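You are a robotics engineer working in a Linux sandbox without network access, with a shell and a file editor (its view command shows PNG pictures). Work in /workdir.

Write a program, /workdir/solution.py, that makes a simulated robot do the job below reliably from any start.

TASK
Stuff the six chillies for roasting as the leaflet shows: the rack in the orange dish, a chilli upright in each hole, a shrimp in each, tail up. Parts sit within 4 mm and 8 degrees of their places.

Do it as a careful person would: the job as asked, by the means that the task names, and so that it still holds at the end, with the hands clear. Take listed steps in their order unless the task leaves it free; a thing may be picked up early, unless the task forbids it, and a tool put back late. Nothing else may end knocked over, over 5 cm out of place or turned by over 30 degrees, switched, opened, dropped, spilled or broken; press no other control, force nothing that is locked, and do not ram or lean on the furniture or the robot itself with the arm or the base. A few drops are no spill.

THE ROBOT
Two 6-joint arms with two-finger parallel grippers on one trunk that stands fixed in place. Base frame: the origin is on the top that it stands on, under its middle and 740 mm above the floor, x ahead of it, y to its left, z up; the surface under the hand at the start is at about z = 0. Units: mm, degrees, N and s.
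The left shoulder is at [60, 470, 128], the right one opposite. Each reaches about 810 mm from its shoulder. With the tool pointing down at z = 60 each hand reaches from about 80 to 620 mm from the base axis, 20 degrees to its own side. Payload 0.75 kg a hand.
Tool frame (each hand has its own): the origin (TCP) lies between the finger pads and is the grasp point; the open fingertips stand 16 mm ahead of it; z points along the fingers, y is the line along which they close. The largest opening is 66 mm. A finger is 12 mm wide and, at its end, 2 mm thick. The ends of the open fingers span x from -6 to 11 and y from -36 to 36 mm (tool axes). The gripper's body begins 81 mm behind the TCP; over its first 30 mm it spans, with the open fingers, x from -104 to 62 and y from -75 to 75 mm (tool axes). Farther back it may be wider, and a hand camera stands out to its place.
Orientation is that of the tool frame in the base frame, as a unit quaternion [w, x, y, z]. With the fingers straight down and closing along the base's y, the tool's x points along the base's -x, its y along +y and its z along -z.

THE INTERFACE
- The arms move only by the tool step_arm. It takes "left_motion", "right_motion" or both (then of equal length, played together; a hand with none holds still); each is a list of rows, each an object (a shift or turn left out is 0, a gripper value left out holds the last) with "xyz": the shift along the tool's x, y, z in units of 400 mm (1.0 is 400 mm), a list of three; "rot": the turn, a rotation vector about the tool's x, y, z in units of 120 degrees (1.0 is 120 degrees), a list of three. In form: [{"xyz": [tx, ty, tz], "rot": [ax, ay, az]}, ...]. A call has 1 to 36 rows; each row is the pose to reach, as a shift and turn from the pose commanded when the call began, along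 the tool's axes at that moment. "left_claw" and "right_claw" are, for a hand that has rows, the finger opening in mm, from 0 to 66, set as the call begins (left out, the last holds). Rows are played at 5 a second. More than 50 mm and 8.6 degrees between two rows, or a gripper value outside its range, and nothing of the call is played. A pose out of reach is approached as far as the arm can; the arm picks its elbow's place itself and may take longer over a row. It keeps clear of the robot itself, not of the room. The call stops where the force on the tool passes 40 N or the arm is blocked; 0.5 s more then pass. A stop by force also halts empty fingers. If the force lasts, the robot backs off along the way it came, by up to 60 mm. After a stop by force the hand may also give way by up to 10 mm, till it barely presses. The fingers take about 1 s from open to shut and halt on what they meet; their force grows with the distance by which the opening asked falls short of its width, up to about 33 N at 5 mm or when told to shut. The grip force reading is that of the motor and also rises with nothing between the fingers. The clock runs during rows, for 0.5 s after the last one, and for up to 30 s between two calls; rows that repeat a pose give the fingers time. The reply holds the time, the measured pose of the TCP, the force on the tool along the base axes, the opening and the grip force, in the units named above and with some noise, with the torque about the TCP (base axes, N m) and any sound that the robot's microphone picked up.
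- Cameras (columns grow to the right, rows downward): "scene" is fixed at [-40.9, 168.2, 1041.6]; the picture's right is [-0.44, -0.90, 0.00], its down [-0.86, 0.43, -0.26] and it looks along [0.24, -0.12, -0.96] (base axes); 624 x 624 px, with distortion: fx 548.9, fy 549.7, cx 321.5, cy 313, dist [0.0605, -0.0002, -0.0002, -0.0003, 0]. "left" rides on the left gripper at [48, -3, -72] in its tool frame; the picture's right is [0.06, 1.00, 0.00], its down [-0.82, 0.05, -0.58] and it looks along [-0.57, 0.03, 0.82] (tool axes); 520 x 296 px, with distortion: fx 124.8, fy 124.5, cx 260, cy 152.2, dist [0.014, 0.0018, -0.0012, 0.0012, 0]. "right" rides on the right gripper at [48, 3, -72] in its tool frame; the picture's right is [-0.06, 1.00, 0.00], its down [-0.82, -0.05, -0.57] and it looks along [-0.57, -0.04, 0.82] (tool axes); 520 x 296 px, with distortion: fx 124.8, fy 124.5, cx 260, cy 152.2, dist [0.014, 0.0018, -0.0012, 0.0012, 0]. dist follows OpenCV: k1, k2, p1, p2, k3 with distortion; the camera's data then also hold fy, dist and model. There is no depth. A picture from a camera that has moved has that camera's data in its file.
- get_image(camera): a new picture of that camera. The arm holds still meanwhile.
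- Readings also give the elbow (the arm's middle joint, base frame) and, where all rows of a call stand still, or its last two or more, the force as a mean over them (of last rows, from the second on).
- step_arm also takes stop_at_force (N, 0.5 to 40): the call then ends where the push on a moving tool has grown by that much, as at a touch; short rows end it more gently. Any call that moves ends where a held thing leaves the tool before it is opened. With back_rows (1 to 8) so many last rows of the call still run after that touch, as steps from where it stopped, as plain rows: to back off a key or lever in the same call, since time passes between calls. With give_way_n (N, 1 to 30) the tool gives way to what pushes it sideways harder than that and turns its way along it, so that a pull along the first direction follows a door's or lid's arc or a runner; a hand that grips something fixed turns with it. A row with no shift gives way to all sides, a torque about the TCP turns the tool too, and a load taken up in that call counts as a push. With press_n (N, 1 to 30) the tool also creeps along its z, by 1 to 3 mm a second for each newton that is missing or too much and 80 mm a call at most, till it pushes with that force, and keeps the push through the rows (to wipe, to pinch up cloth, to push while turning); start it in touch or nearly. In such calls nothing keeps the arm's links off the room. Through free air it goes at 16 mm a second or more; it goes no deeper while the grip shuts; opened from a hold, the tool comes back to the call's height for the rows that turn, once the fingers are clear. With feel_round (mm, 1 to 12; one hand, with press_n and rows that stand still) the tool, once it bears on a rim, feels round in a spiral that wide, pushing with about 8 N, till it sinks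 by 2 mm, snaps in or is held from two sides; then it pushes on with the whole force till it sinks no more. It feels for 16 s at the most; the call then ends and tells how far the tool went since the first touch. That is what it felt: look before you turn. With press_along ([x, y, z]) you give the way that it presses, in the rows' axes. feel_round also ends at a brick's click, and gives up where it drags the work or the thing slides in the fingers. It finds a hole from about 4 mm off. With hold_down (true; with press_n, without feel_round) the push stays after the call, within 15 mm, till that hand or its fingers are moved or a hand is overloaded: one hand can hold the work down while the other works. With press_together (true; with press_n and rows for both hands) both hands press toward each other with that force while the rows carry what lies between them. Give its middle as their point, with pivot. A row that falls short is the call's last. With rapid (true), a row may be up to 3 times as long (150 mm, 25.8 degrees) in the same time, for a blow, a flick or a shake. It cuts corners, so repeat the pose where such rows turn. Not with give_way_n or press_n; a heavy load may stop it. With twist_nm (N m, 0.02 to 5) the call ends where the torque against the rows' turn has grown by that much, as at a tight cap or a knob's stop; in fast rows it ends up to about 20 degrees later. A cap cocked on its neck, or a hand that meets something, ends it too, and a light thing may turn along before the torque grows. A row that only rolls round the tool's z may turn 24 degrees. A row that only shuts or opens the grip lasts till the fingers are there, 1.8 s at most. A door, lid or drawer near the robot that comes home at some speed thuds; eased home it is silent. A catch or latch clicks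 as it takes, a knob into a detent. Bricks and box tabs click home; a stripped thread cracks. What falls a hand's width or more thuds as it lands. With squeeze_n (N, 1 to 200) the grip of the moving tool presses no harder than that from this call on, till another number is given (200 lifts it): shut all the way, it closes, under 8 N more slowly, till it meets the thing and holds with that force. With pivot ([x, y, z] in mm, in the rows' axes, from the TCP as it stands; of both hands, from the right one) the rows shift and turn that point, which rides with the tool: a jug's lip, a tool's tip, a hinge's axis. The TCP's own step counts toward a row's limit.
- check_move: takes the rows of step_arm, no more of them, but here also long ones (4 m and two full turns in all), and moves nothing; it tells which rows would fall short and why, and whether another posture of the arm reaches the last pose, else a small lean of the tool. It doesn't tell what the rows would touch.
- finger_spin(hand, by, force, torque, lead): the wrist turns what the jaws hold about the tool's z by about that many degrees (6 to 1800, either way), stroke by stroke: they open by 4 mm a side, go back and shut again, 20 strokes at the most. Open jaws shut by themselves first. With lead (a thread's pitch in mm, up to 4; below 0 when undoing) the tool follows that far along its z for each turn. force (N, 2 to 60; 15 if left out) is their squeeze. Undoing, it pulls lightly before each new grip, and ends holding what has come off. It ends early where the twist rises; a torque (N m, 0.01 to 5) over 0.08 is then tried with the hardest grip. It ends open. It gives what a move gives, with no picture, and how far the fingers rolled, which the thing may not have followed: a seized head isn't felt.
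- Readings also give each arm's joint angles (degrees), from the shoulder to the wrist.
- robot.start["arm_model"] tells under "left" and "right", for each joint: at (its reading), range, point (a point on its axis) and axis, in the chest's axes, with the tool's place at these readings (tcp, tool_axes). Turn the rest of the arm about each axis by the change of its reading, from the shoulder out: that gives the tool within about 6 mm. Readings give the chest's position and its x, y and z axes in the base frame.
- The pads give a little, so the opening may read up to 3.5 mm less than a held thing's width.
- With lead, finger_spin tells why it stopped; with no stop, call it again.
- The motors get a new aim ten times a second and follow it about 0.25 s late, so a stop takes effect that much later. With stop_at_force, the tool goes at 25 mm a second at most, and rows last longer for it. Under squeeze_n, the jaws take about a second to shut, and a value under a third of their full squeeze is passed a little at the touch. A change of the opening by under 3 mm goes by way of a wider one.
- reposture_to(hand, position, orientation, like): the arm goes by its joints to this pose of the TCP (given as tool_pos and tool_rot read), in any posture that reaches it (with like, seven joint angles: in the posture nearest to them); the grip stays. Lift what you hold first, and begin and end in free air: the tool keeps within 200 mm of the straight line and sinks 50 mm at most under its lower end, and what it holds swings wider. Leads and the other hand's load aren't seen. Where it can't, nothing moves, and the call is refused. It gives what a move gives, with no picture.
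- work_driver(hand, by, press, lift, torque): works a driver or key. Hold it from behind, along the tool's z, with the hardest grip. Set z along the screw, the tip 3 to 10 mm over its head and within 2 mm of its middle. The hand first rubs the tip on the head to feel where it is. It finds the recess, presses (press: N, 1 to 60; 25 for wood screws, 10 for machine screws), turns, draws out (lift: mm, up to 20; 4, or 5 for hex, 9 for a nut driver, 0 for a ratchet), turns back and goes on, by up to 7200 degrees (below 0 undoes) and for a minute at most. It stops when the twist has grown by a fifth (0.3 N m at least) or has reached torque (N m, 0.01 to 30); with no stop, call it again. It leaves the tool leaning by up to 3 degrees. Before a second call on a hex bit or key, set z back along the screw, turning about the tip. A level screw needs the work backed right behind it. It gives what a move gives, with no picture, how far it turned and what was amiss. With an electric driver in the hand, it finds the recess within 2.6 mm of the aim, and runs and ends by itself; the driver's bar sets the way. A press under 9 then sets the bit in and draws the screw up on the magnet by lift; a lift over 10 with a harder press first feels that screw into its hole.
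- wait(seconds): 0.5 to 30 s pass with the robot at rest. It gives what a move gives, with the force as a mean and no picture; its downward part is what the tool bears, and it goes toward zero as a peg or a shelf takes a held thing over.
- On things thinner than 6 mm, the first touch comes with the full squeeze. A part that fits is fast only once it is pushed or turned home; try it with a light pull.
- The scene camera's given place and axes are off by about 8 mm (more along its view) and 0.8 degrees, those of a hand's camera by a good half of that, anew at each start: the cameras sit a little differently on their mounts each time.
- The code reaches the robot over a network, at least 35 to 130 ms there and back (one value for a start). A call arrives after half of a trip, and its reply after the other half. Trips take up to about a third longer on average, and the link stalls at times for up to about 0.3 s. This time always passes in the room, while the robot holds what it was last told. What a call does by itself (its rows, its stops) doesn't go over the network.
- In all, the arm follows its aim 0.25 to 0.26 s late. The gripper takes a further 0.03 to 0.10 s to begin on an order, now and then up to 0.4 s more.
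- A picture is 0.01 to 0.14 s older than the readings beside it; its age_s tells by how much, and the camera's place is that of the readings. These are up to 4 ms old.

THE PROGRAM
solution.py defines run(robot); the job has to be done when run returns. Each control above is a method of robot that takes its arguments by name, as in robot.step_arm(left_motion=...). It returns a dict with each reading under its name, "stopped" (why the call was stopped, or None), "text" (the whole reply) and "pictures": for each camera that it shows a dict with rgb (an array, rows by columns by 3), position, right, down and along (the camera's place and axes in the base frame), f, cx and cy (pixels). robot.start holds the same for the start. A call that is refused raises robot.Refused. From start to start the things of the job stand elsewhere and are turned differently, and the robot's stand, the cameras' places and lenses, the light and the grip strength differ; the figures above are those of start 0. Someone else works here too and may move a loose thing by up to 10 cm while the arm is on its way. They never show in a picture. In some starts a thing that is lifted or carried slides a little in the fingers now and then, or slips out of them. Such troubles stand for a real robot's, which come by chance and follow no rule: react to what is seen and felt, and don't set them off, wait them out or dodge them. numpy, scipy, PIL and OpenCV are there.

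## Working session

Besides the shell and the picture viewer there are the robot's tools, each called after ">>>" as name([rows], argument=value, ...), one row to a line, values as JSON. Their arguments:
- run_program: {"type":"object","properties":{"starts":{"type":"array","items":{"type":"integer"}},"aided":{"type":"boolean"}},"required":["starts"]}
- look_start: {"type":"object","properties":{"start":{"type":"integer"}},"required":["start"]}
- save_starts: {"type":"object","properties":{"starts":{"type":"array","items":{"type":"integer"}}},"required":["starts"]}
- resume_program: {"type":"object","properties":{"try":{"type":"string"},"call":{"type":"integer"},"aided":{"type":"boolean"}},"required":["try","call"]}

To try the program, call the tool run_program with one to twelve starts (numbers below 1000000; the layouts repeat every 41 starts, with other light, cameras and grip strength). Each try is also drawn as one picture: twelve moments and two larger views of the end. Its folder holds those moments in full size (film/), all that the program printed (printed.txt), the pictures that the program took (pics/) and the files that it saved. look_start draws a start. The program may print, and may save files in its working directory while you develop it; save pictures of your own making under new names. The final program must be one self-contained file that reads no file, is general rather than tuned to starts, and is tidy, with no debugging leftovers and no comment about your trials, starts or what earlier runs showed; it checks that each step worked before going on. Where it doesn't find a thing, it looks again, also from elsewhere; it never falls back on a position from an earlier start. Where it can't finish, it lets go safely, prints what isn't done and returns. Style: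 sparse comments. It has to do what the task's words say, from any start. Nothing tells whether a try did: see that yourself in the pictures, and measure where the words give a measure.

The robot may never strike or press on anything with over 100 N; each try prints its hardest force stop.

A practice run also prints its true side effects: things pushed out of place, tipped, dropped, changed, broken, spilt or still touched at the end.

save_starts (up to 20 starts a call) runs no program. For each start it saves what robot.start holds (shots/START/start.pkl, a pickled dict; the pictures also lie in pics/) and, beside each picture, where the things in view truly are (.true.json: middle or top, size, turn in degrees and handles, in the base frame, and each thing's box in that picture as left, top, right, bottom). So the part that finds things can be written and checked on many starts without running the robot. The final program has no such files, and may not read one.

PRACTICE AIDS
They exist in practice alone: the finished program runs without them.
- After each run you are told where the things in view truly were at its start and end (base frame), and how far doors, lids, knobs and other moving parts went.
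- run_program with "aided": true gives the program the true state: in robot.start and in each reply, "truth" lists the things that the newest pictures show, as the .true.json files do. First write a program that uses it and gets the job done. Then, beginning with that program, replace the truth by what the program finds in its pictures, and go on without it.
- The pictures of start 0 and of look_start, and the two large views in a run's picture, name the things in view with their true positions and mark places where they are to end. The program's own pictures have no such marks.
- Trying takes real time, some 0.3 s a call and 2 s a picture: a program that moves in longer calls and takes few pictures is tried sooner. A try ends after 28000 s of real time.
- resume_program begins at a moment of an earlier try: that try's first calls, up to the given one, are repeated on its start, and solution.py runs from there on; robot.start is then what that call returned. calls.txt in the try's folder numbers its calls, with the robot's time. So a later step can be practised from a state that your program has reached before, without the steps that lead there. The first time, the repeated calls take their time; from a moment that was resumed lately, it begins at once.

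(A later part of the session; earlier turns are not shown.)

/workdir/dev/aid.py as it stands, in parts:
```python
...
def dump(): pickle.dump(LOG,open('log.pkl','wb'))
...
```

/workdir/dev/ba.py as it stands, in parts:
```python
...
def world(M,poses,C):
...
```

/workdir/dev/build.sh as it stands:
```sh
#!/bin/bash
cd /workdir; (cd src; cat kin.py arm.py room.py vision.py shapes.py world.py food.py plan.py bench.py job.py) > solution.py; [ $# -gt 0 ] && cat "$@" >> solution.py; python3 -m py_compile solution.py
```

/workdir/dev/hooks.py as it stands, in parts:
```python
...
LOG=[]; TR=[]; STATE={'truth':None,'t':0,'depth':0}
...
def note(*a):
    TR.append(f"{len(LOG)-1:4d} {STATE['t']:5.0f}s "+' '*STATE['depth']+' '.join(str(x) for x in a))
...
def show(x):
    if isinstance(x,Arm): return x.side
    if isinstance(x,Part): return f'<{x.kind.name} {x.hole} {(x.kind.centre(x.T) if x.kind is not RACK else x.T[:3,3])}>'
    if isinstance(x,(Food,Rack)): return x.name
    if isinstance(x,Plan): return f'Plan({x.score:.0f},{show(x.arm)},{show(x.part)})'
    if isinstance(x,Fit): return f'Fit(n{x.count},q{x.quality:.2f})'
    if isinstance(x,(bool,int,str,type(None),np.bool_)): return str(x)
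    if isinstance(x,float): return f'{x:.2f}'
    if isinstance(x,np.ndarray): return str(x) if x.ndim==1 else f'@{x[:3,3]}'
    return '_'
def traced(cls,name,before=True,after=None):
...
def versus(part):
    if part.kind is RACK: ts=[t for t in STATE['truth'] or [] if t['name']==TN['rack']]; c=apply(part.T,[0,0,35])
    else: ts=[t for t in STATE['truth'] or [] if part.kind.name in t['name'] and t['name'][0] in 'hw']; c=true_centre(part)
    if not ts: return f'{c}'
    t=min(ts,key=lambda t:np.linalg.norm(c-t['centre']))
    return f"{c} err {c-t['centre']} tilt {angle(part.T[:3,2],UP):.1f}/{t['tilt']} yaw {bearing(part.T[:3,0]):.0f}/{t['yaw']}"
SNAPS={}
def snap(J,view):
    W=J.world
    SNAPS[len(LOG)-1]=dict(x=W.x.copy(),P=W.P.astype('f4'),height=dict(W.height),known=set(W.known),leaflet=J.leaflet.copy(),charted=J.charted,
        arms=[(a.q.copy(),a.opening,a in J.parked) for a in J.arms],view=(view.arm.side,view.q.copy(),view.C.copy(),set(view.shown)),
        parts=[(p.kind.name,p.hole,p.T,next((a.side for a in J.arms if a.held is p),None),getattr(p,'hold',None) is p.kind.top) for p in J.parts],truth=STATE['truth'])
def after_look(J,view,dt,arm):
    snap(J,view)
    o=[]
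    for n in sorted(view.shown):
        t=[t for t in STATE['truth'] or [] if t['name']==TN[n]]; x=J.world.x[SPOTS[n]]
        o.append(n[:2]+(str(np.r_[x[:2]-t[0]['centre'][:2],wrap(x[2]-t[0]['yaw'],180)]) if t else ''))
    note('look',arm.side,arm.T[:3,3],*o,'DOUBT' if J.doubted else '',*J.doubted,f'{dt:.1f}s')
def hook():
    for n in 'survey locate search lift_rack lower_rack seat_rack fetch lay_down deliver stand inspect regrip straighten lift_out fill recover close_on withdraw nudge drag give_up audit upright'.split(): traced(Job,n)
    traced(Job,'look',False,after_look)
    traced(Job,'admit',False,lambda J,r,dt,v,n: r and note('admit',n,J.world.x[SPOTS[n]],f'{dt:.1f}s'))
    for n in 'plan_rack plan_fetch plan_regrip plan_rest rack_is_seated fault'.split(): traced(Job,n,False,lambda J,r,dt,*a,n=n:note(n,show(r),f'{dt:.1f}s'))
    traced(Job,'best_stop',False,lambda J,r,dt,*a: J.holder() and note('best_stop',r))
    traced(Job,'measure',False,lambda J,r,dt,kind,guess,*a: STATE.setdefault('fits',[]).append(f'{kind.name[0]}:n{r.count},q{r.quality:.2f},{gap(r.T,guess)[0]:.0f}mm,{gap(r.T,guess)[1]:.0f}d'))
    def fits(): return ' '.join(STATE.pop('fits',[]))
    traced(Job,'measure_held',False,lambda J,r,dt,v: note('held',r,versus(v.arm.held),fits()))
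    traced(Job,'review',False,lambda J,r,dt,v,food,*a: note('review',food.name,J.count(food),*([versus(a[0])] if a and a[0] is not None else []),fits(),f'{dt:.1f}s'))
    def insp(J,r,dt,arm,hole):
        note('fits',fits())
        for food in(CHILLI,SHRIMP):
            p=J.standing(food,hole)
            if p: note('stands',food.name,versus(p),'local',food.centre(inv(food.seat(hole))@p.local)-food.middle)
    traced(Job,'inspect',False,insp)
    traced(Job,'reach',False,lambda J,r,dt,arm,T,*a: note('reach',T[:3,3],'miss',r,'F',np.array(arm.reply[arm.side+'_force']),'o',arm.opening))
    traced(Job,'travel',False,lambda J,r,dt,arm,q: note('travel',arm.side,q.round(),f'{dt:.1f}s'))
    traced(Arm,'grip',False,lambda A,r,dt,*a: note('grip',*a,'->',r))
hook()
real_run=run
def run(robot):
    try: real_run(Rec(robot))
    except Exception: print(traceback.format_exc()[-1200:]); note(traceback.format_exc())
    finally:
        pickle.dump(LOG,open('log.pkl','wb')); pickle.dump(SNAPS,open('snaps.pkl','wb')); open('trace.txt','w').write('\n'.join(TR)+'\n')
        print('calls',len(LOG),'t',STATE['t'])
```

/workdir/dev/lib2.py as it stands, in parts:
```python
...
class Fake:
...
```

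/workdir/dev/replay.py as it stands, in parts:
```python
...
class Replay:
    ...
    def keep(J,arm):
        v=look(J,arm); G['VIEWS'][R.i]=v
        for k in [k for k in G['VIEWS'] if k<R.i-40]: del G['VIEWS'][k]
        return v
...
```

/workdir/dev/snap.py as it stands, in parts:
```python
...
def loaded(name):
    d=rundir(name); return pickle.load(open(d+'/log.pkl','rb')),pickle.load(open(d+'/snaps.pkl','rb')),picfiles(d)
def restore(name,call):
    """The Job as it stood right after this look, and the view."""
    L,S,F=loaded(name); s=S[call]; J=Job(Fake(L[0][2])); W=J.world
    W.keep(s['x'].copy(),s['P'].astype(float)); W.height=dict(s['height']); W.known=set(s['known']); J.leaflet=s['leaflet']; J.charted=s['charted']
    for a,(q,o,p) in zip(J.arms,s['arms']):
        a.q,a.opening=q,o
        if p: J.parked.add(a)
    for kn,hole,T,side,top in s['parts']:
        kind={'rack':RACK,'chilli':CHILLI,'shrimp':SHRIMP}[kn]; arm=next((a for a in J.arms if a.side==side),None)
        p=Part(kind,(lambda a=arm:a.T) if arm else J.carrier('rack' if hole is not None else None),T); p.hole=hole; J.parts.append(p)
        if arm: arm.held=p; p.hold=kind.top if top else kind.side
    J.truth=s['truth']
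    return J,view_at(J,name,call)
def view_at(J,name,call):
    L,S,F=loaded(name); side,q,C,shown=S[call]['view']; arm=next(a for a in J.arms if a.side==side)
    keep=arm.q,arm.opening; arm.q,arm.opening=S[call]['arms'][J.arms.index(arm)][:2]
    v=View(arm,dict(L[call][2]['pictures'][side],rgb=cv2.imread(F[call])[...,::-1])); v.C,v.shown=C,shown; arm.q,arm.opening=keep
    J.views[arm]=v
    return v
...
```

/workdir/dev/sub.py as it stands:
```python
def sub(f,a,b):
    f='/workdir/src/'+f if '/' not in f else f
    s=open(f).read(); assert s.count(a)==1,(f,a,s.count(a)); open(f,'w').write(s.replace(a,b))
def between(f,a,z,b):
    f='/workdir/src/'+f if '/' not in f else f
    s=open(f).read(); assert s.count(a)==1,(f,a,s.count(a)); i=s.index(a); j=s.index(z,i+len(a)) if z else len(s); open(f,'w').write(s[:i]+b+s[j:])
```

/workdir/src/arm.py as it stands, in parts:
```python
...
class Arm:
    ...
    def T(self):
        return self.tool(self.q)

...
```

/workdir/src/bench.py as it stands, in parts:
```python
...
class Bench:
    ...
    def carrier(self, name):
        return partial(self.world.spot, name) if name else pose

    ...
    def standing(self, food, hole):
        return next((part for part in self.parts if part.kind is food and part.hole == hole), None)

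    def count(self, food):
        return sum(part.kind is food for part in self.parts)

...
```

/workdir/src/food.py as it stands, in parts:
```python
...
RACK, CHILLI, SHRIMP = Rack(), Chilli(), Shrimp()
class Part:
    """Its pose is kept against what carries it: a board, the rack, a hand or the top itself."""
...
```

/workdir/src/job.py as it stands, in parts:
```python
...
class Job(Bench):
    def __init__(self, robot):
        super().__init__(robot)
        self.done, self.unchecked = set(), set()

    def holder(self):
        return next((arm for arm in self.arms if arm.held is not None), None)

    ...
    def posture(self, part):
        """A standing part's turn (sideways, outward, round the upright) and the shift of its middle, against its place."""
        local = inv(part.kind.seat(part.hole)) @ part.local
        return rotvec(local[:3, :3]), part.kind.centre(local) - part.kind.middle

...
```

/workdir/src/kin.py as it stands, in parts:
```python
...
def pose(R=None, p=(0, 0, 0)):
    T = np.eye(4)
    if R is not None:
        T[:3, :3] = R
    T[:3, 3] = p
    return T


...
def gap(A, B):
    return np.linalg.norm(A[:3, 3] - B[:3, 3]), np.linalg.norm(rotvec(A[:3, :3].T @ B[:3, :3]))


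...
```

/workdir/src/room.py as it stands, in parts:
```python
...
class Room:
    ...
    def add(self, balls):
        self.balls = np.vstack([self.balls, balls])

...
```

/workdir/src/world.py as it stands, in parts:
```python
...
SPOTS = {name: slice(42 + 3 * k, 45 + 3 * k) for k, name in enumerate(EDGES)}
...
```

```bash
cd /workdir; cat src/vision.py src/world.py; cat dev/lib2.py dev/pics.py dev/sub.py
```

```text
# ---------------------------------------------------------------- pictures

def sample(image, px):
    flat = np.asarray(px, np.float32).reshape(-1, 2)
    grid = np.zeros((len(flat) // 512 + 1, 512, 2), np.float32)
    grid.reshape(-1, 2)[:len(flat)] = flat
    out = cv2.remap(image, grid, None, cv2.INTER_LINEAR, borderMode=cv2.BORDER_REPLICATE)
    return out.reshape((-1,) + image.shape[2:])[:len(flat)].reshape(np.shape(px)[:-1] + image.shape[2:])


def ramp(value, low, high):
    return np.clip((value - low) / (high - low), 0, 1)


def disc(size):
    return cv2.getStructuringElement(cv2.MORPH_ELLIPSE, (size, size))


def structure(image):
    scale = 8 * (60 + image.mean(axis=2, keepdims=True))
    gx, gy = cv2.Sobel(image, -1, 1, 0) / scale, cv2.Sobel(image, -1, 0, 1) / scale
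    return np.dstack([(gx * gx).sum(2), 2 * (gx * gy).sum(2), (gy * gy).sum(2)])


def find_edges(image, px, normal, reach):
    """Offset along each normal of the clearest edge nearby, and its contrast. In a grey image, only rises count."""
    s = np.arange(-reach - 1.5, reach + 1.51, 0.5)
    side = normal[:, ::-1] * [1, -1]
    line = px[:, None] + s[None, :, None] * normal[:, None]
    profile = sum(sample(image, line + k * side[:, None]) for k in (-1, 0, 1)) / 3
    step = profile[:, 4:] - profile[:, :-4]
    if image.ndim == 2:
        g = np.maximum(step, 0)
    else:
        g = np.linalg.norm(step, axis=2) / (60 + profile.mean(axis=(1, 2)))[:, None]
    s = s[3:-3]
    before, here, after = g[:, :-2], g[:, 1:-1], g[:, 2:]
    score = np.sqrt(here) * ((here >= before) & (here > after)) * np.exp(-0.5 * (s / reach) ** 2)
    rows, k = np.arange(len(px)), score.argmax(axis=1)
    a, b, c = before[rows, k], here[rows, k], after[rows, k]
    offset = s[k] + 0.25 * np.clip((c - a) / np.maximum(2 * b - a - c, 1e-6), -1, 1)
    return offset, b * (score[rows, k] > 0)


def best_of_draws(score, cov, rounds=6, draws=300):
    """Cross-entropy search for the highest score, round zero."""
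    rng = np.random.default_rng(0)
    values, vectors = np.linalg.eigh(cov)
    root = vectors * np.sqrt(np.maximum(values, 0))
    mean, spread = np.zeros(len(cov)), np.eye(len(cov))
    for k in range(rounds):
        Z = mean + rng.standard_normal((draws * (1 if k else 3), len(cov))) @ np.linalg.cholesky(spread).T
        Z[0] = mean
        elite = Z[np.argsort(0.15 * (Z * Z).sum(1) - score(Z @ root.T))[:draws // 12]]
        mean, spread = elite.mean(0), 1.2 * np.cov(elite.T) + 0.002 * np.eye(len(cov))
    return root @ elite[0]


def untwisted(pts, twists):
    """Camera-frame points as they are seen after each of these camera motions."""
    return (pts[None] - twists[:, None, 3:]) @ Rotation.from_rotvec(twists[:, :3], degrees=True).as_matrix()


class View:
    """A picture from a hand's camera, whose pose is C."""

    def __init__(self, arm, pic):
        self.arm, self.opening = arm, arm.opening
        self.rgb = np.asarray(pic["rgb"], np.float32)
        self.soft = cv2.GaussianBlur(self.rgb, (0, 0), 0.6)
        self.size = np.array(self.rgb.shape[1::-1])
        self.focal = np.array([pic["f"], pic.get("fy", pic["f"])], float)
        self.centre = np.array([pic["cx"], pic["cy"]], float)
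        self.dist = np.asarray(pic.get("dist", np.zeros(5)), float)
        axes = Rotation.from_matrix(np.array([pic["right"], pic["down"], pic["along"]], float).T).as_matrix()
        self.q = arm.chain.nearest(pose(axes, pic["position"]) @ inv(MOUNTS[arm.side]), arm.q)
        self.C = arm.camera(self.q, arm.error)[0]
        self.mask_fingers()

    def project(self, pts):
        z = np.maximum(pts[..., 2], 0.3 * np.hypot(pts[..., 0], pts[..., 1]) + 1e-6)
        x, y = pts[..., 0] / z, pts[..., 1] / z
        k1, k2, p1, p2, k3 = self.dist
        r2 = x * x + y * y
        k = 1 + r2 * (k1 + r2 * (k2 + r2 * k3))
        u = x * k + 2 * p1 * x * y + p2 * (r2 + 2 * x * x)
        v = y * k + p1 * (r2 + 2 * y * y) + 2 * p2 * x * y
        return np.stack([u, v], -1) * self.focal + self.centre

    def pixels(self, pts):
        return self.project(apply(inv(self.C), pts))

    def clear(self, px, margin=3):
        inside = np.all((px >= margin) & (px <= self.size - 1 - margin), axis=-1)
        return inside & (sample(self.fingers, px) < 0.5)

    def mask_fingers(self):
        mask, to_camera = np.zeros(self.rgb.shape[:2], np.float32), inv(self.arm.mount)
        for s in (1, -1):
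            corners = np.array([[-22.8, 6.1, -44], [-0.7, 0, 16], [9.5, 0, 16], [19.5, 22, -34]])
            back, b, a, d = self.project(apply(to_camera, (corners + [0, self.opening / 2, 0]) * [1, s, 1]))
            outline = [b, a, d, d + [s * 400, 0], [d[0] + s * 400, 400], b + 3 * (back - b)]
            cv2.fillPoly(mask, [np.round(outline).astype(np.int32)], 1)
        mask[255:] = 1
        self.fingers = cv2.dilate(mask, np.ones((5, 5)))

    def trace(self, edges, to_camera):
        """Edge points in the camera's frame, their pixels, and the edges' normals in the picture."""
        pts = apply(to_camera, edges[:, 0])
        px = self.project(pts)
        along = unit(self.project(pts + 0.5 * edges[:, 1] @ to_camera[:3, :3].T) - px + 1e-9)
        return pts, px, along[:, ::-1] * [1, -1]

    def slopes(self, pts, normal):
        """Pixels along each normal per unit of the camera's motion."""
        n = normal * self.focal / pts[:, 2:]
        a = np.c_[n, -(n * pts[:, :2]).sum(1) / pts[:, 2]]
        return np.c_[np.radians(np.cross(a, pts)), -a]

    @cached_property
    def gradients(self):
        return structure(cv2.GaussianBlur(self.rgb, (0, 0), 1.2)) * (1 - self.fingers[..., None])

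    def edge_strength(self, px, normal):
        terms = np.stack([normal[..., 0] ** 2, normal[..., 0] * normal[..., 1], normal[..., 1] ** 2], -1)
        strength = np.sqrt(np.maximum((sample(self.gradients, px) * terms).sum(-1), 0))
        return np.minimum(strength / 0.07, 1) * np.all((px >= 0) & (px < self.size), axis=-1)

    @cached_property
    def colours(self):
        """Redness, yellowness and brightness, as logarithms, against those of the wooden top."""
        r, g, b = np.log(self.soft + 8).transpose(2, 0, 1)
        tones = np.dstack([r - g, g - b, g])
        some = tones[::3, ::3][self.fingers[::3, ::3] == 0]
        wood = some[(np.abs(some[:, 0] - 0.35) < 0.2) & (some[:, 1] > 0.42) & (some[:, 1] < 1.0) & (some[:, 2] > 4)]
        return tones - (np.median(wood, axis=0) if len(wood) > 100 else np.float32([0.34, 0.55, 4.9]))

    @cached_property
    def glow(self):
        return 0.04 * np.sqrt(self.soft[..., 0] + self.soft[..., 1])

    @cached_property
    def redness(self):
        return 0.3 * np.tanh((self.colours[..., 0] - 0.6 * self.colours[..., 1]) / 0.4)

    @cached_property
    def likeness(self):
        red, yellow, light = self.colours.transpose(2, 0, 1)
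        pale = ramp(-yellow, 0.14, 0.3) * ramp(-red, 0.07, 0.15) * ramp(light, -0.9, -0.6)
        skin = ramp(yellow, 0.15, 0.4) * ramp(-np.abs(red + 0.1), -0.42, -0.32) * (1 - self.fingers)
        blotches = np.maximum(cv2.morphologyEx(light, cv2.MORPH_BLACKHAT, disc(15)), 2 * cv2.morphologyEx(light, cv2.MORPH_TOPHAT, disc(7)))
        skin = np.maximum(skin, ramp(blotches, 0.5, 0.8) * cv2.dilate(skin, disc(15)))
        return {"orange": ramp(red, 0.2, 0.45), "pale": pale, "white": pale * ramp(light, 0.1, 0.3),
                "green": ramp(-red, 0.25, 0.4) * ramp(yellow, 0.0, 0.3),
                "yellow": cv2.morphologyEx(skin, cv2.MORPH_CLOSE, disc(5)),
                "red": ramp(red, 0.08, 0.22),
                "flesh": ramp(-np.abs(red + 0.11), -0.15, -0.08) * ramp(-np.abs(yellow + 0.24), -0.19, -0.12),
                "brown": ramp(-yellow, 0.03, 0.13) * ramp(-light, 0.02, 0.16) * ramp(-np.abs(red - 0.05), -0.22, -0.12)}

    def scan(self, stencils, edges, z, cell, turns, low, high, apart):
        """Slide and turn colour stencils and an outline over a level plane. Gives (score, x, y, yaw), best first."""
        xs, ys = np.arange(low[0], high[0], cell), np.arange(low[1], high[1], cell)
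        pts = apply(inv(self.C), np.dstack([*np.meshgrid(xs, ys), np.full((len(ys), len(xs)), z)]))
        px, distance = self.project(pts), np.linalg.norm(pts, axis=2)
        seen = self.clear(px, 1) & (pts[..., 2] > 0.35 * distance) & (self.C[2, 3] - z > 0.45 * distance)
        if seen.sum() < 50:
            return []
        rows, columns = ndimage.find_objects(seen.astype(int))[0]
        xs, ys, px, seen = xs[columns], ys[rows], px[rows, columns], seen[rows, columns]
        xx, xy, yy = structure(sample(self.soft, px)).transpose(2, 0, 1)
        size = np.hypot(xx - yy, xy) + 1e-9
        weight = np.minimum(np.sqrt(size) / 0.06, 1) / size * seen
        lines = [cv2.GaussianBlur(part * weight, (0, 0), 0.8) for part in (xx - yy, xy)]
        colours = [sample(self.likeness[colour], px) * seen for colour in stencils]
        n = len(next(iter(stencils.values())))
        scores = []
        for yaw in turns:
            turn = cv2.getRotationMatrix2D((n // 2, n // 2), -yaw, 1)
            kernels = [cv2.warpAffine(stencil, turn, (n, n)) for stencil in stencils.values()] + [*np.zeros((2, n, n), np.float32)]
            turned = edges @ rot([0, 0, yaw]).T
            j, i = (np.round(turned[:, 0, :2] / cell).astype(int) + n // 2).T
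            c, s = turned[:, 1, :2].T
            np.add.at(kernels[-2], (i, j), (s * s - c * c) / len(edges))
            np.add.at(kernels[-1], (i, j), -2 * s * c / len(edges))
            parts = [cv2.filter2D(m, -1, k, borderType=cv2.BORDER_CONSTANT) for m, k in zip(colours + lines, kernels)]
            scores.append(np.sqrt(np.maximum(sum(parts[:-2]), 0) * np.maximum(sum(parts[-2:]), 0)))
        best, yaws = np.max(scores, axis=0), np.asarray(turns)[np.argmax(scores, axis=0)]
        peaks = np.argwhere((best == ndimage.maximum_filter(best, int(apart / cell))) & (best > 0.1))
        return sorted(((float(best[i, j]), xs[j], ys[i], float(yaws[i, j])) for i, j in peaks), reverse=True)


def stencil_grid(radius, cell):
    v = np.arange(-int(radius / cell), int(radius / cell) + 1) * cell
    return np.meshgrid(v, v)


def balanced(inside, outside, weight=1.0):
    return (weight * (inside / inside.sum() - outside / outside.sum())).astype(np.float32)


def segment(a, b, spacing=6.0):
    a, b = np.asarray(a, float), np.asarray(b, float)
    n = max(2, int(np.linalg.norm(b - a) / spacing))
    pts = a + (b - a) * ((np.arange(n) + 0.5) / n)[:, None]
    return np.stack([pts, np.tile(unit(b - a), (n, 1))], 1)


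def circle(centre, radius, n=18):
    a = 2 * np.pi * (np.arange(n) + 0.5) / n
    c, s = np.cos(a), np.sin(a)
    return np.stack([np.asarray(centre, float) + radius * np.c_[c, s, 0 * a], np.c_[-s, c, 0 * a]], 1)


def rectangle(half_x, half_y, z, corner, skip=0.0, spacing=6.0):
    """Anticlockwise, without the corners and without the middles of the short sides."""
    x, y = half_x - corner, half_y - corner
    half = np.vstack([segment([half_x, -y, z], [half_x, -skip, z], spacing), segment([half_x, skip, z], [half_x, y, z], spacing),
                      segment([x, half_y, z], [-x, half_y, z], spacing)])
    return np.vstack([half, half * [-1, -1, 1]])


def finger_edges(opening):
    tip, heel, back, outer = np.array([[9.5, 0, 16], [-0.7, 0, 16], [-22.8, 6.1, -44], [17.4, 17.8, -24]]) + [0, opening / 2, 0]
    one = np.vstack([segment(tip, heel, 1.7)[1:-1], segment(heel, back, 2.7)[1:-1], segment(outer, tip, 2.3)[1:-1]])
    return np.vstack([one, one * [[1, -1, 1], [-1, 1, -1]]])


# ------------------------------------------------------------------- world

DECK, BOARD = 42.1, 8.0
HOLES = np.array([[x, y, DECK] for y in (29.0, -29.0) for x in (-57.0, 0.0, 57.0)])
HANDLE = np.vstack([segment([103, -30.3, 26], [113, -30.3, 26], 4), segment([114.4, -28, 26], [114.4, 28, 26]),
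                    segment([113, 30.3, 26], [103, 30.3, 26], 4)])
EDGES = {"dish": np.vstack([rectangle(99.4, 67.6, 26.5, 12, skip=34), HANDLE, HANDLE * [-1, -1, 1], rectangle(98.6, 66.3, 3.7, 12, skip=40)]),
         "rack": np.vstack([rectangle(93, 58.1, DECK, 4, skip=27)] + [circle(hole, 15.35) for hole in HOLES]),
         "chilli board": rectangle(125, 120, BOARD, 10, spacing=8),
         "shrimp board": rectangle(125, 120.1, BOARD, 12, spacing=8)}
BOXES = {"dish": [([-100, -68, 0], [100, 68, 26.5]), ([-115, -31, 20], [115, 31, 26.5])],
         "rack": [([-93, -58, 0], [93, 58, DECK]), ([-95, -22, 0], [-91, 22, 70]), ([91, -22, 0], [95, 22, 70])],
         "chilli board": [([-125, -120, 0], [125, 120, BOARD])],
         "shrimp board": [([-137, -120, 0], [137, 120, BOARD])]}
SILHOUETTES = ("dish", "chilli board")
SPOTS = {name: slice(42 + 3 * k, 45 + 3 * k) for k, name in enumerate(EDGES)}
ARMS = {"left": slice(0, 21), "right": slice(21, 42)}
JITTER = slice(-6, None)


def flat_stencils(name, cell):
    x, y = stencil_grid(195 if "board" in name else 140, cell)
    half = {"dish": (99, 67), "rack": (93, 58)}.get(name, (125, 120))
    out = np.maximum(np.abs(x) - half[0], np.abs(y) - half[1])
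    inside, outside = (out < 0) & (out > -24), (out > 2) & (out < 22)
    if name == "rack":
        return {"pale": balanced(out < 0, outside)}
    if name == "shrimp board":
        strips = (np.abs(np.abs(x) - 131) < 9) & (np.abs(y) < 110)
        return {"white": balanced(inside, outside, 0.75), "green": balanced(strips, (np.abs(out - 6) < 9) & ~strips, 0.35)}
    return {"orange" if name == "dish" else "brown": balanced(inside, outside)}


def flat_guesses(view, name, lift=0.0, cell=4.0):
    z = EDGES[name][0, 0, 2]
    top = EDGES[name][np.abs(EDGES[name][:, 0, 2] - z) < 3]
    return view.scan(flat_stencils(name, cell), top, z + lift, cell, range(0, 180, 5), (0, -660), (680, 660), 60)


def leaflet_guesses(view, behind, cell=4.0):
    """Where the leaflet's front meets the top."""
    x, y = stencil_grid(240, cell)
    band = np.abs(y) < 16
    stencils = {"pale": balanced(band & (y > 0) & (np.abs(x) < 210), band & ((y < 0) | (np.abs(x) > 216)))}
    hits = view.scan(stencils, segment([-205, 0, 0], [205, 0, 0], 12), 0.0, cell, range(-120, -59, 3), (behind - 60, -660), (760, 660), 60)
    return [hit for hit in hits if hit[1] > behind]


def sides_met(edges, met):
    """In how many of the four directions edges were met; two that only face each other count as one."""
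    ways = np.round(np.arctan2(edges[met, 1, 1], edges[met, 1, 0]) / (np.pi / 2)).astype(int) % 4
    seen = np.bincount(ways, minlength=4) >= 5
    return int(seen.sum()) if seen[::2].any() and seen[1::2].any() else int(seen.any())


class World:
    """One Kalman filter over the errors of both arms and the places of dish, rack and boards."""

    def __init__(self, arms):
        self.arms = arms
        self.P = np.diag(np.r_[ERROR_SPREAD, ERROR_SPREAD, np.ones(3 * len(EDGES) + 6)] ** 2)
        self.x = np.zeros(len(self.P))
        self.height = dict.fromkeys(EDGES, 0.0)
        self.known = set()

    def spot(self, name, x=None):
        return flat_pose(*(self.x if x is None else x)[SPOTS[name]], self.height[name])

    def keep(self, x, P):
        self.x, self.P = x, P
        for arm in self.arms:
            arm.error = x[ARMS[arm.side]].copy()

    def loosen(self, name, mm, deg):
        self.P[SPOTS[name], SPOTS[name]] += np.diag([mm, mm, deg]) ** 2

    def camera(self, view, x):
        C, own = view.arm.camera(view.q, x[ARMS[view.arm.side]])
        J = np.zeros((6, len(x)))
        J[:, ARMS[view.arm.side]], J[:, JITTER] = own, np.eye(6)
        return C @ twist(x[JITTER]), J

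    def relative(self, name, C, J, x):
        """How the camera moves against a thing, for each entry of the state."""
        J = J.copy()
        J[:, SPOTS[name]] = -np.c_[shift_columns(C)[:, :2], turn_columns(C, UP[None], self.spot(name, x)[:3, 3])]
        return J

    @staticmethod
    def solve(x0, P, x, J, miss, weight):
        """One step of the iterated update."""
        H = J.T @ (J * weight[:, None])
        after = np.linalg.solve(np.eye(len(x)) + P @ H, P)
        return x0 + after @ (J.T @ (weight * miss) + H @ (x - x0)), (after + after.T) / 2

    def seat_camera(self, view):
        """Find how the camera sits on the hand, from the outline of the fingers."""
        arm, edges = view.arm, finger_edges(view.opening)
        seat = np.arange(len(self.x))[ARMS[arm.side]][SEAT]
        x, P = self.x.copy(), self.P
        grey = view.soft.mean(axis=2)
        if P[seat[-1], seat[-1]] > 4:
            bright = cv2.GaussianBlur(np.sqrt(np.minimum(view.soft.max(axis=2), 140)), (0, 0), 1.5)
            pts, _, normal = view.trace(edges, inv(arm.mount))

            def score(twists):
                px = view.project(untwisted(pts, twists))
                return (sample(bright, px - 2 * normal) - sample(bright, px + 2 * normal)).sum(1)

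            x[seat] += best_of_draws(score, 1.5 * P[np.ix_(seat, seat)], draws=200)
        for reach in (4, 3, 2, 2):
            pts, px, normal = view.trace(edges, inv(MOUNTS[arm.side] @ twist(x[seat])))
            offset, contrast = find_edges(grey, px, -normal, reach)
            J = np.zeros((len(px), len(x)))
            J[:, seat] = view.slopes(pts, -normal)
            x, P = self.solve(self.x, self.P, x, J, offset, (contrast > 14) / (1 + (4 * offset / reach) ** 2) / 0.6 ** 2)
        found = np.mean((contrast > 14) & (np.abs(offset) < 0.6)) > 0.6
        if found:
            self.keep(x, P)
            view.C = arm.camera(view.q, arm.error)[0]
            view.mask_fingers()
        return found

    def in_sight(self, view, name, C, x, cover):
        T, edges = self.spot(name, x), EDGES[name]
        pts, px, _ = view.trace(edges, inv(C) @ T)
        distance = np.linalg.norm(pts, axis=1)
        ok = view.clear(px, 4) & (pts[:, 2] > 0.4 * distance) & (C[2, 3] - T[2, 3] - edges[:, 0, 2] > 0.3 * distance)
        if name in SILHOUETTES:
            outside = ((apply(inv(T), C[:3, 3]) - edges[:, 0]) * np.cross(edges[:, 1], UP)).sum(1) > 10
            ok &= outside == (edges[:, 0, 2] < 5)
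        if ok.any():
            ok[ok] = ~cover(name).hides(C[:3, 3], apply(T, edges[ok, 0]))
        return edges[ok]

    def match(self, view, names, x0, P0, cover):
        """The state that lays these things' edges on the picture, and for each the edges in sight and which were met."""
        x, P = x0.copy(), P0
        C, J = self.camera(view, x)
        parts = {name: self.in_sight(view, name, C, x, cover) for name in names}
        parts = {name: edges for name, edges in parts.items() if len(edges) >= 12}
        if not parts:
            return x, P, {}
        traces = {name: view.trace(edges, inv(C) @ self.spot(name, x)) for name, edges in parts.items()}
        links = {name: self.relative(name, C, J, x) for name in parts}
        rows = np.vstack([view.slopes(traces[name][0], traces[name][2]) @ links[name] for name in parts])
        doubt = np.sqrt(np.percentile(((rows @ P) * rows).sum(1), 80))
        if doubt > 1.5:
            values, vectors = np.linalg.eigh(P)
            root = vectors * np.sqrt(np.maximum(values, 0))
            basis = root @ np.linalg.svd(rows @ root, full_matrices=False)[2][:9].T

            def score(Z):
                return sum(view.edge_strength(view.project(untwisted(pts[::2], Z @ (links[name] @ basis).T)), normal[::2]).sum(1)
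                           for name, (pts, _, normal) in traces.items())

            x = x + basis @ best_of_draws(score, 1.3 * np.eye(9))
        for reach in (4, 4, 3, 2, 2):
            C, J = self.camera(view, x)
            rows, misses, weights, tally = [], [], [], {}
            for name, edges in parts.items():
                pts, px, normal = view.trace(edges, inv(C) @ self.spot(name, x))
                offset, contrast = find_edges(view.redness if name == "dish" else view.soft, px, normal, reach)
                clear = view.clear(px)
                good = clear & (contrast > 0.07)
                rows.append(view.slopes(pts, normal) @ self.relative(name, C, J, x))
                misses.append(offset)
                weights.append(good / (1 + (4 * offset / reach) ** 2))
                tally[name] = edges[clear], (good & (np.abs(offset) < 0.8))[clear]
            x, P = self.solve(x0, P0, x, np.vstack(rows), np.concatenate(misses), np.concatenate(weights))
        return x, P, tally

    def prior(self):
        x, P = self.x.copy(), self.P.copy()
        x[JITTER], P[JITTER], P[:, JITTER] = 0, 0, 0
        P[JITTER, JITTER] = np.diag([0.05, 0.05, 0.05, 0.3, 0.3, 0.3]) ** 2
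        return x, P

    def absorb(self, view, cover):
        """Learn from a picture. Gives the things that it shows where they were thought, and those that it misses there."""
        names, missed = sorted(self.known), set()
        while True:
            x, P, tally = self.match(view, names, *self.prior(), cover)
            share = {name: (met.sum() + 2) / (len(met) + 4) for name, (_, met) in tally.items()}
            worst = min(share, key=share.get, default=None)
            if worst is None or share[worst] > 0.5:
                break
            names.remove(worst)
            if len(tally[worst][1]) > 40:
                missed.add(worst)
        if tally:
            own = ARMS[view.arm.side]
            P[own, own] += np.diag(np.r_[ERROR_SPREAD[:15] * 0.01, np.zeros(6)] ** 2)
            self.keep(x, P)
        view.C = self.camera(view, x)[0]
        return {name for name, (edges, met) in tally.items() if sides_met(edges, met) >= 2}, missed

    def admit(self, view, name, guesses, cover):
        """Try these places for a thing and keep the one whose edges the picture bears out best."""
        spot, best = SPOTS[name], None
        for guess in guesses:
            x, P = self.prior()
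            x[spot], P[spot], P[:, spot] = guess, 0, 0
            C, J = self.camera(view, x)
            pts, _, normal = view.trace(EDGES[name], inv(C) @ self.spot(name, x))
            rows = view.slopes(pts, normal) @ self.relative(name, C, J, x)
            link = np.eye(len(x))
            link[spot] = -np.linalg.lstsq(rows[:, spot], rows, rcond=None)[0]
            link[spot, spot] = 0
            P = link @ P @ link.T
            P[spot, spot] += np.diag([5, 5, 3.0]) ** 2
            x, P, tally = self.match(view, [name], x, P, cover)
            if tally:
                edges, met = tally[name]
                merit = met.sum() * met.mean()
                if met.sum() >= 28 and met.mean() > 0.68 and sides_met(edges, met) >= 3 and (best is None or merit > best[0]):
                    best = (merit, x, P)
        if best is not None:
            self.keep(*best[1:])
            self.known.add(name)
            view.C = self.camera(view, self.x)[0]
        return best is not None

    def put_into(self, name, other, T):
        """Note that a thing now stands at T, in or on another."""
        link = np.eye(len(self.x))
        link[SPOTS[name]] = link[SPOTS[other]]
        self.P = link @ self.P @ link.T
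        self.x[SPOTS[name]], self.height[name] = (T[0, 3], T[1, 3], bearing(T[:3, 0])), T[2, 3]
        self.known.add(name)
import pickle, sys, glob, json, os, time
sys.path.insert(0,'/workdir/dev')
from mont import mont
for f in os.environ.get('PARTS','kin arm room vision world').split(): exec(open(f'/workdir/src/{f}.py').read())
np.set_printoptions(precision=2, suppress=True, linewidth=200)
TN={'dish':'roasting dish','rack':'chilli rack','chilli board':'chilli board','shrimp board':'shrimp board'}
def bgr(a): return np.ascontiguousarray(np.clip(a,0,255).astype(np.uint8)[...,::-1])
def tpose(t): return flat_pose(t['centre'][0],t['centre'][1],t['yaw'])
def named(tr,n): return [t for t in tr if t['name']==n]
class Fake:
    def __init__(s,start): s.start=start
def events(run):
    """yields (index, kind, side, data)"""
    LOG=pickle.load(open(f'/workdir/runs/{run}/log.pkl','rb'))
    for i,e in enumerate(LOG):
        if len(e)==4: yield i,{'start':'start','step':'step','pic':'pic'}[e[0]],e[1],e[3]
        elif e[0]=='start': yield i,'start',None,e[2]
        elif e[0]=='get_image': yield i,'pic',e[1]['camera'],e[2]
        else: yield i,'step',None,e[2]
def big(view,s=2): return cv2.resize(bgr(view.rgb),None,fx=s,fy=s,interpolation=cv2.INTER_CUBIC)
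def dots(im,px,s=2,col=(255,0,0),r=1):
    for p in px: cv2.circle(im,tuple(np.clip((p+0.5)*s-0.5,-999,9999).round().astype(int)),r,col,-1)
    return im
def rectify(view,T,z,hx,hy,res):
    xs=np.arange(-hx,hx,res); ys=np.arange(hy,-hy,-res)
    P=np.stack([*np.meshgrid(xs,ys),np.full((len(ys),len(xs)),z)],-1)
    return bgr(cv2.remap(view.rgb,view.pixels(apply(T,P)).astype(np.float32),None,cv2.INTER_CUBIC))
import sys,glob,cv2,numpy as np
def picfiles(run):
    calls=[int(l.split()[0]) for l in open(f'{run}/calls.txt') if 'get_image' in l]
    files=sorted((f for f in glob.glob(f'{run}/pics/*.png') if '/000_' not in f),key=lambda f:int(f.split('/')[-1].split('_')[0]))
    return dict(zip(calls,files))
def rundir(name):
    a,_,b=name.partition('_'); return glob.glob(f'/workdir/runs/{a}_start{b or "*"}')[0]
if __name__=='__main__':
    F=picfiles(rundir(sys.argv[1])); ims=[]
    s=float(sys.argv[3]) if len(sys.argv)>3 else 1.4
    for n in sys.argv[2].split(','):
        im=cv2.resize(cv2.imread(F[int(n)]),None,fx=s,fy=s,interpolation=cv2.INTER_CUBIC)
        cv2.putText(im,n,(5,20),0,0.7,(255,255,255),2); ims.append(im)
    c=2 if s<2.1 else 1
    while len(ims)%c: ims.append(ims[0]*0)
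    cv2.imwrite('/tmp/p.png',np.vstack([np.hstack(ims[i:i+c]) for i in range(0,len(ims),c)]))
def sub(f,a,b):
    f='/workdir/src/'+f if '/' not in f else f
    s=open(f).read(); assert s.count(a)==1,(f,a,s.count(a)); open(f,'w').write(s.replace(a,b))
def between(f,a,z,b):
    f='/workdir/src/'+f if '/' not in f else f
    s=open(f).read(); assert s.count(a)==1,(f,a,s.count(a)); i=s.index(a); j=s.index(z,i+len(a)) if z else len(s); open(f,'w').write(s[:i]+b+s[j:])
```

```bash
cd /workdir; python3 - <<'E'
exec(open('dev/sub.py').read())
sub('job.py',"self.done, self.unchecked = set(), set()\n","self.done, self.unchecked, self.lookout = set(), set(), None\n")
h='/workdir/dev/hooks.py'
between(h,"SNAPS={}","def after_look",'''SNAPS={}
def carrier_name(J,p):
    c=p.carrier
    for a in J.arms:
        if a.held is p: return a.side
    return c.args[0] if isinstance(c,partial) else None
def hold_index(p): return None if p.hold is None else -1 if p.hold is p.kind.top else p.kind.sides.index(p.hold)
def state_of(J):
    W=J.world
    return dict(x=W.x.copy(),P=W.P.copy(),height=dict(W.height),known=set(W.known),leaflet=J.leaflet.copy(),charted=J.charted,seated=J.seated,doubted=set(J.doubted),
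        arms=[(a.q.copy(),a.opening,a in J.parked,a.command.copy(),a.way.copy(),a.lag.gain.copy(),a.lag.cov.copy(),a.load) for a in J.arms],
        parts=[(p.kind.name,p.hole,p.local.copy(),carrier_name(J,p),hold_index(p)) for p in J.parts],truth=STATE['truth'],
        done=[(f.name,h) for f,h in J.done],unchecked=set(J.unchecked),lookout=J.lookout)
def load_state(J,s):
    W=J.world; W.keep(s['x'].copy(),s['P'].astype(float)); W.height=dict(s['height']); W.known=set(s['known'])
    J.leaflet,J.charted,J.seated,J.doubted,J.unchecked,J.lookout=s['leaflet'],s['charted'],s['seated'],set(s['doubted']),set(s['unchecked']),s['lookout']
    K={'rack':RACK,'chilli':CHILLI,'shrimp':SHRIMP}; J.done={(K[f],h) for f,h in s['done']}
    for a,(q,o,p,c,w,g,cov,load) in zip(J.arms,s['arms']):
        a.q,a.opening,a.command,a.way,a.lag.gain,a.lag.cov,a.load=q,o,c,w,g.copy(),cov.copy(),load
        if p: J.parked.add(a)
    for kn,hole,local,car,hi in s['parts']:
        arm=next((a for a in J.arms if a.side==car),None)
        p=Part(K[kn],(lambda a=arm:a.T) if arm else J.carrier(car),pose()); p.local=local; p.hole=hole; J.parts.append(p)
        p.hold=None if hi is None else p.kind.top if hi==-1 else p.kind.sides[hi]
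        if arm: arm.held=p
    J.truth=s['truth']
def snap(J,view):
    s=state_of(J); s['P']=s['P'].astype('f4'); s['view']=(view.arm.side,view.q.copy(),view.C.copy(),set(view.shown)); SNAPS[len(LOG)-1]=s
MARKS={}
''')
between(h,"def hook():","hook()\nreal_run",'''def hook():
    def marked(name):
        f=getattr(Job,name)
        def g(J,*a):
            MARKS[len(LOG)-1]=state_of(J); return f(J,*a)
        setattr(Job,name,g)
    for n in 'fetch inspect turn straighten seat_rack'.split(): marked(n)
    for n in 'survey locate search lift_rack lower_rack seat_rack fetch lay_down deliver stand inspect regrip straighten turn release lift_out fill recover close_on withdraw lose give_up audit peer confirm'.split(): traced(Job,n)
    traced(Job,'look',False,after_look)
    traced(Job,'admit',False,lambda J,r,dt,v,n: r and note('admit',n,J.world.x[SPOTS[n]],f'{dt:.1f}s'))
    for n in 'plan_rack plan_fetch plan_regrip plan_rest rack_is_seated'.split(): traced(Job,n,False,lambda J,r,dt,*a,n=n:note(n,show(r),f'{dt:.1f}s'))
    traced(Job,'is_crooked',False,lambda J,r,dt,p:note('crooked',p.kind.name,r,*J.posture(p)))
    traced(Job,'best_stop',False,lambda J,r,dt,*a: J.holder() and note('best_stop',r))
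    traced(Job,'measure',False,lambda J,r,dt,kind,guess,*a: STATE.setdefault('fits',[]).append(f'{kind.name[0]}:n{r.count},q{r.quality:.2f},{gap(r.T,guess)[0]:.0f}mm,{gap(r.T,guess)[1]:.0f}d'))
    def fits(): return ' '.join(STATE.pop('fits',[]))
    traced(Job,'measure_held',False,lambda J,r,dt,v: note('held',r,versus(v.arm.held),fits()))
    traced(Job,'review',False,lambda J,r,dt,v,food,*a: note('review',food.name,J.count(food),*([versus(a[0])] if a and a[0] is not None else []),fits(),f'{dt:.1f}s'))
    def insp(J,r,dt,hole):
        note('fits',fits())
        for food in(CHILLI,SHRIMP):
            p=J.standing(food,hole)
            if p: note('stands',food.name,versus(p),'posture',*J.posture(p))
    traced(Job,'inspect',False,insp)
    traced(Job,'reach',False,lambda J,r,dt,arm,T,*a: note('reach',T[:3,3],'miss',r,'F',np.array(arm.reply[arm.side+'_force']),'o',arm.opening))
    traced(Job,'travel',False,lambda J,r,dt,arm,q: note('travel',arm.side,q.round(),f'{dt:.1f}s'))
    traced(Arm,'grip',False,lambda A,r,dt,*a: note('grip',*a,'->',r))
''')
sub(h,"pickle.dump(SNAPS,open('snaps.pkl','wb'));","pickle.dump(SNAPS,open('snaps.pkl','wb')); pickle.dump(MARKS,open('marks.pkl','wb'));")
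sub(h,"{show(x.arm)},{show(x.part)})'","{show(x.arm)},{show(x.part)}'+(',wall' if getattr(x.how,'aside',0) else '')+')'")
s='/workdir/dev/snap.py'
between(s,"def restore","def view_at",'''_h=open('/workdir/dev/hooks.py').read(); exec(_h[_h.index('def load_state'):_h.index('def snap(')])
def restore(name,call):
    """The Job as it stood right after this look, and the view."""
    L,S,F=loaded(name); J=Job(Fake(L[0][2])); load_state(J,S[call])
    return J,view_at(J,name,call)
''')
E
dev/build.sh dev/hooks.py
```

```text
(no output)
```

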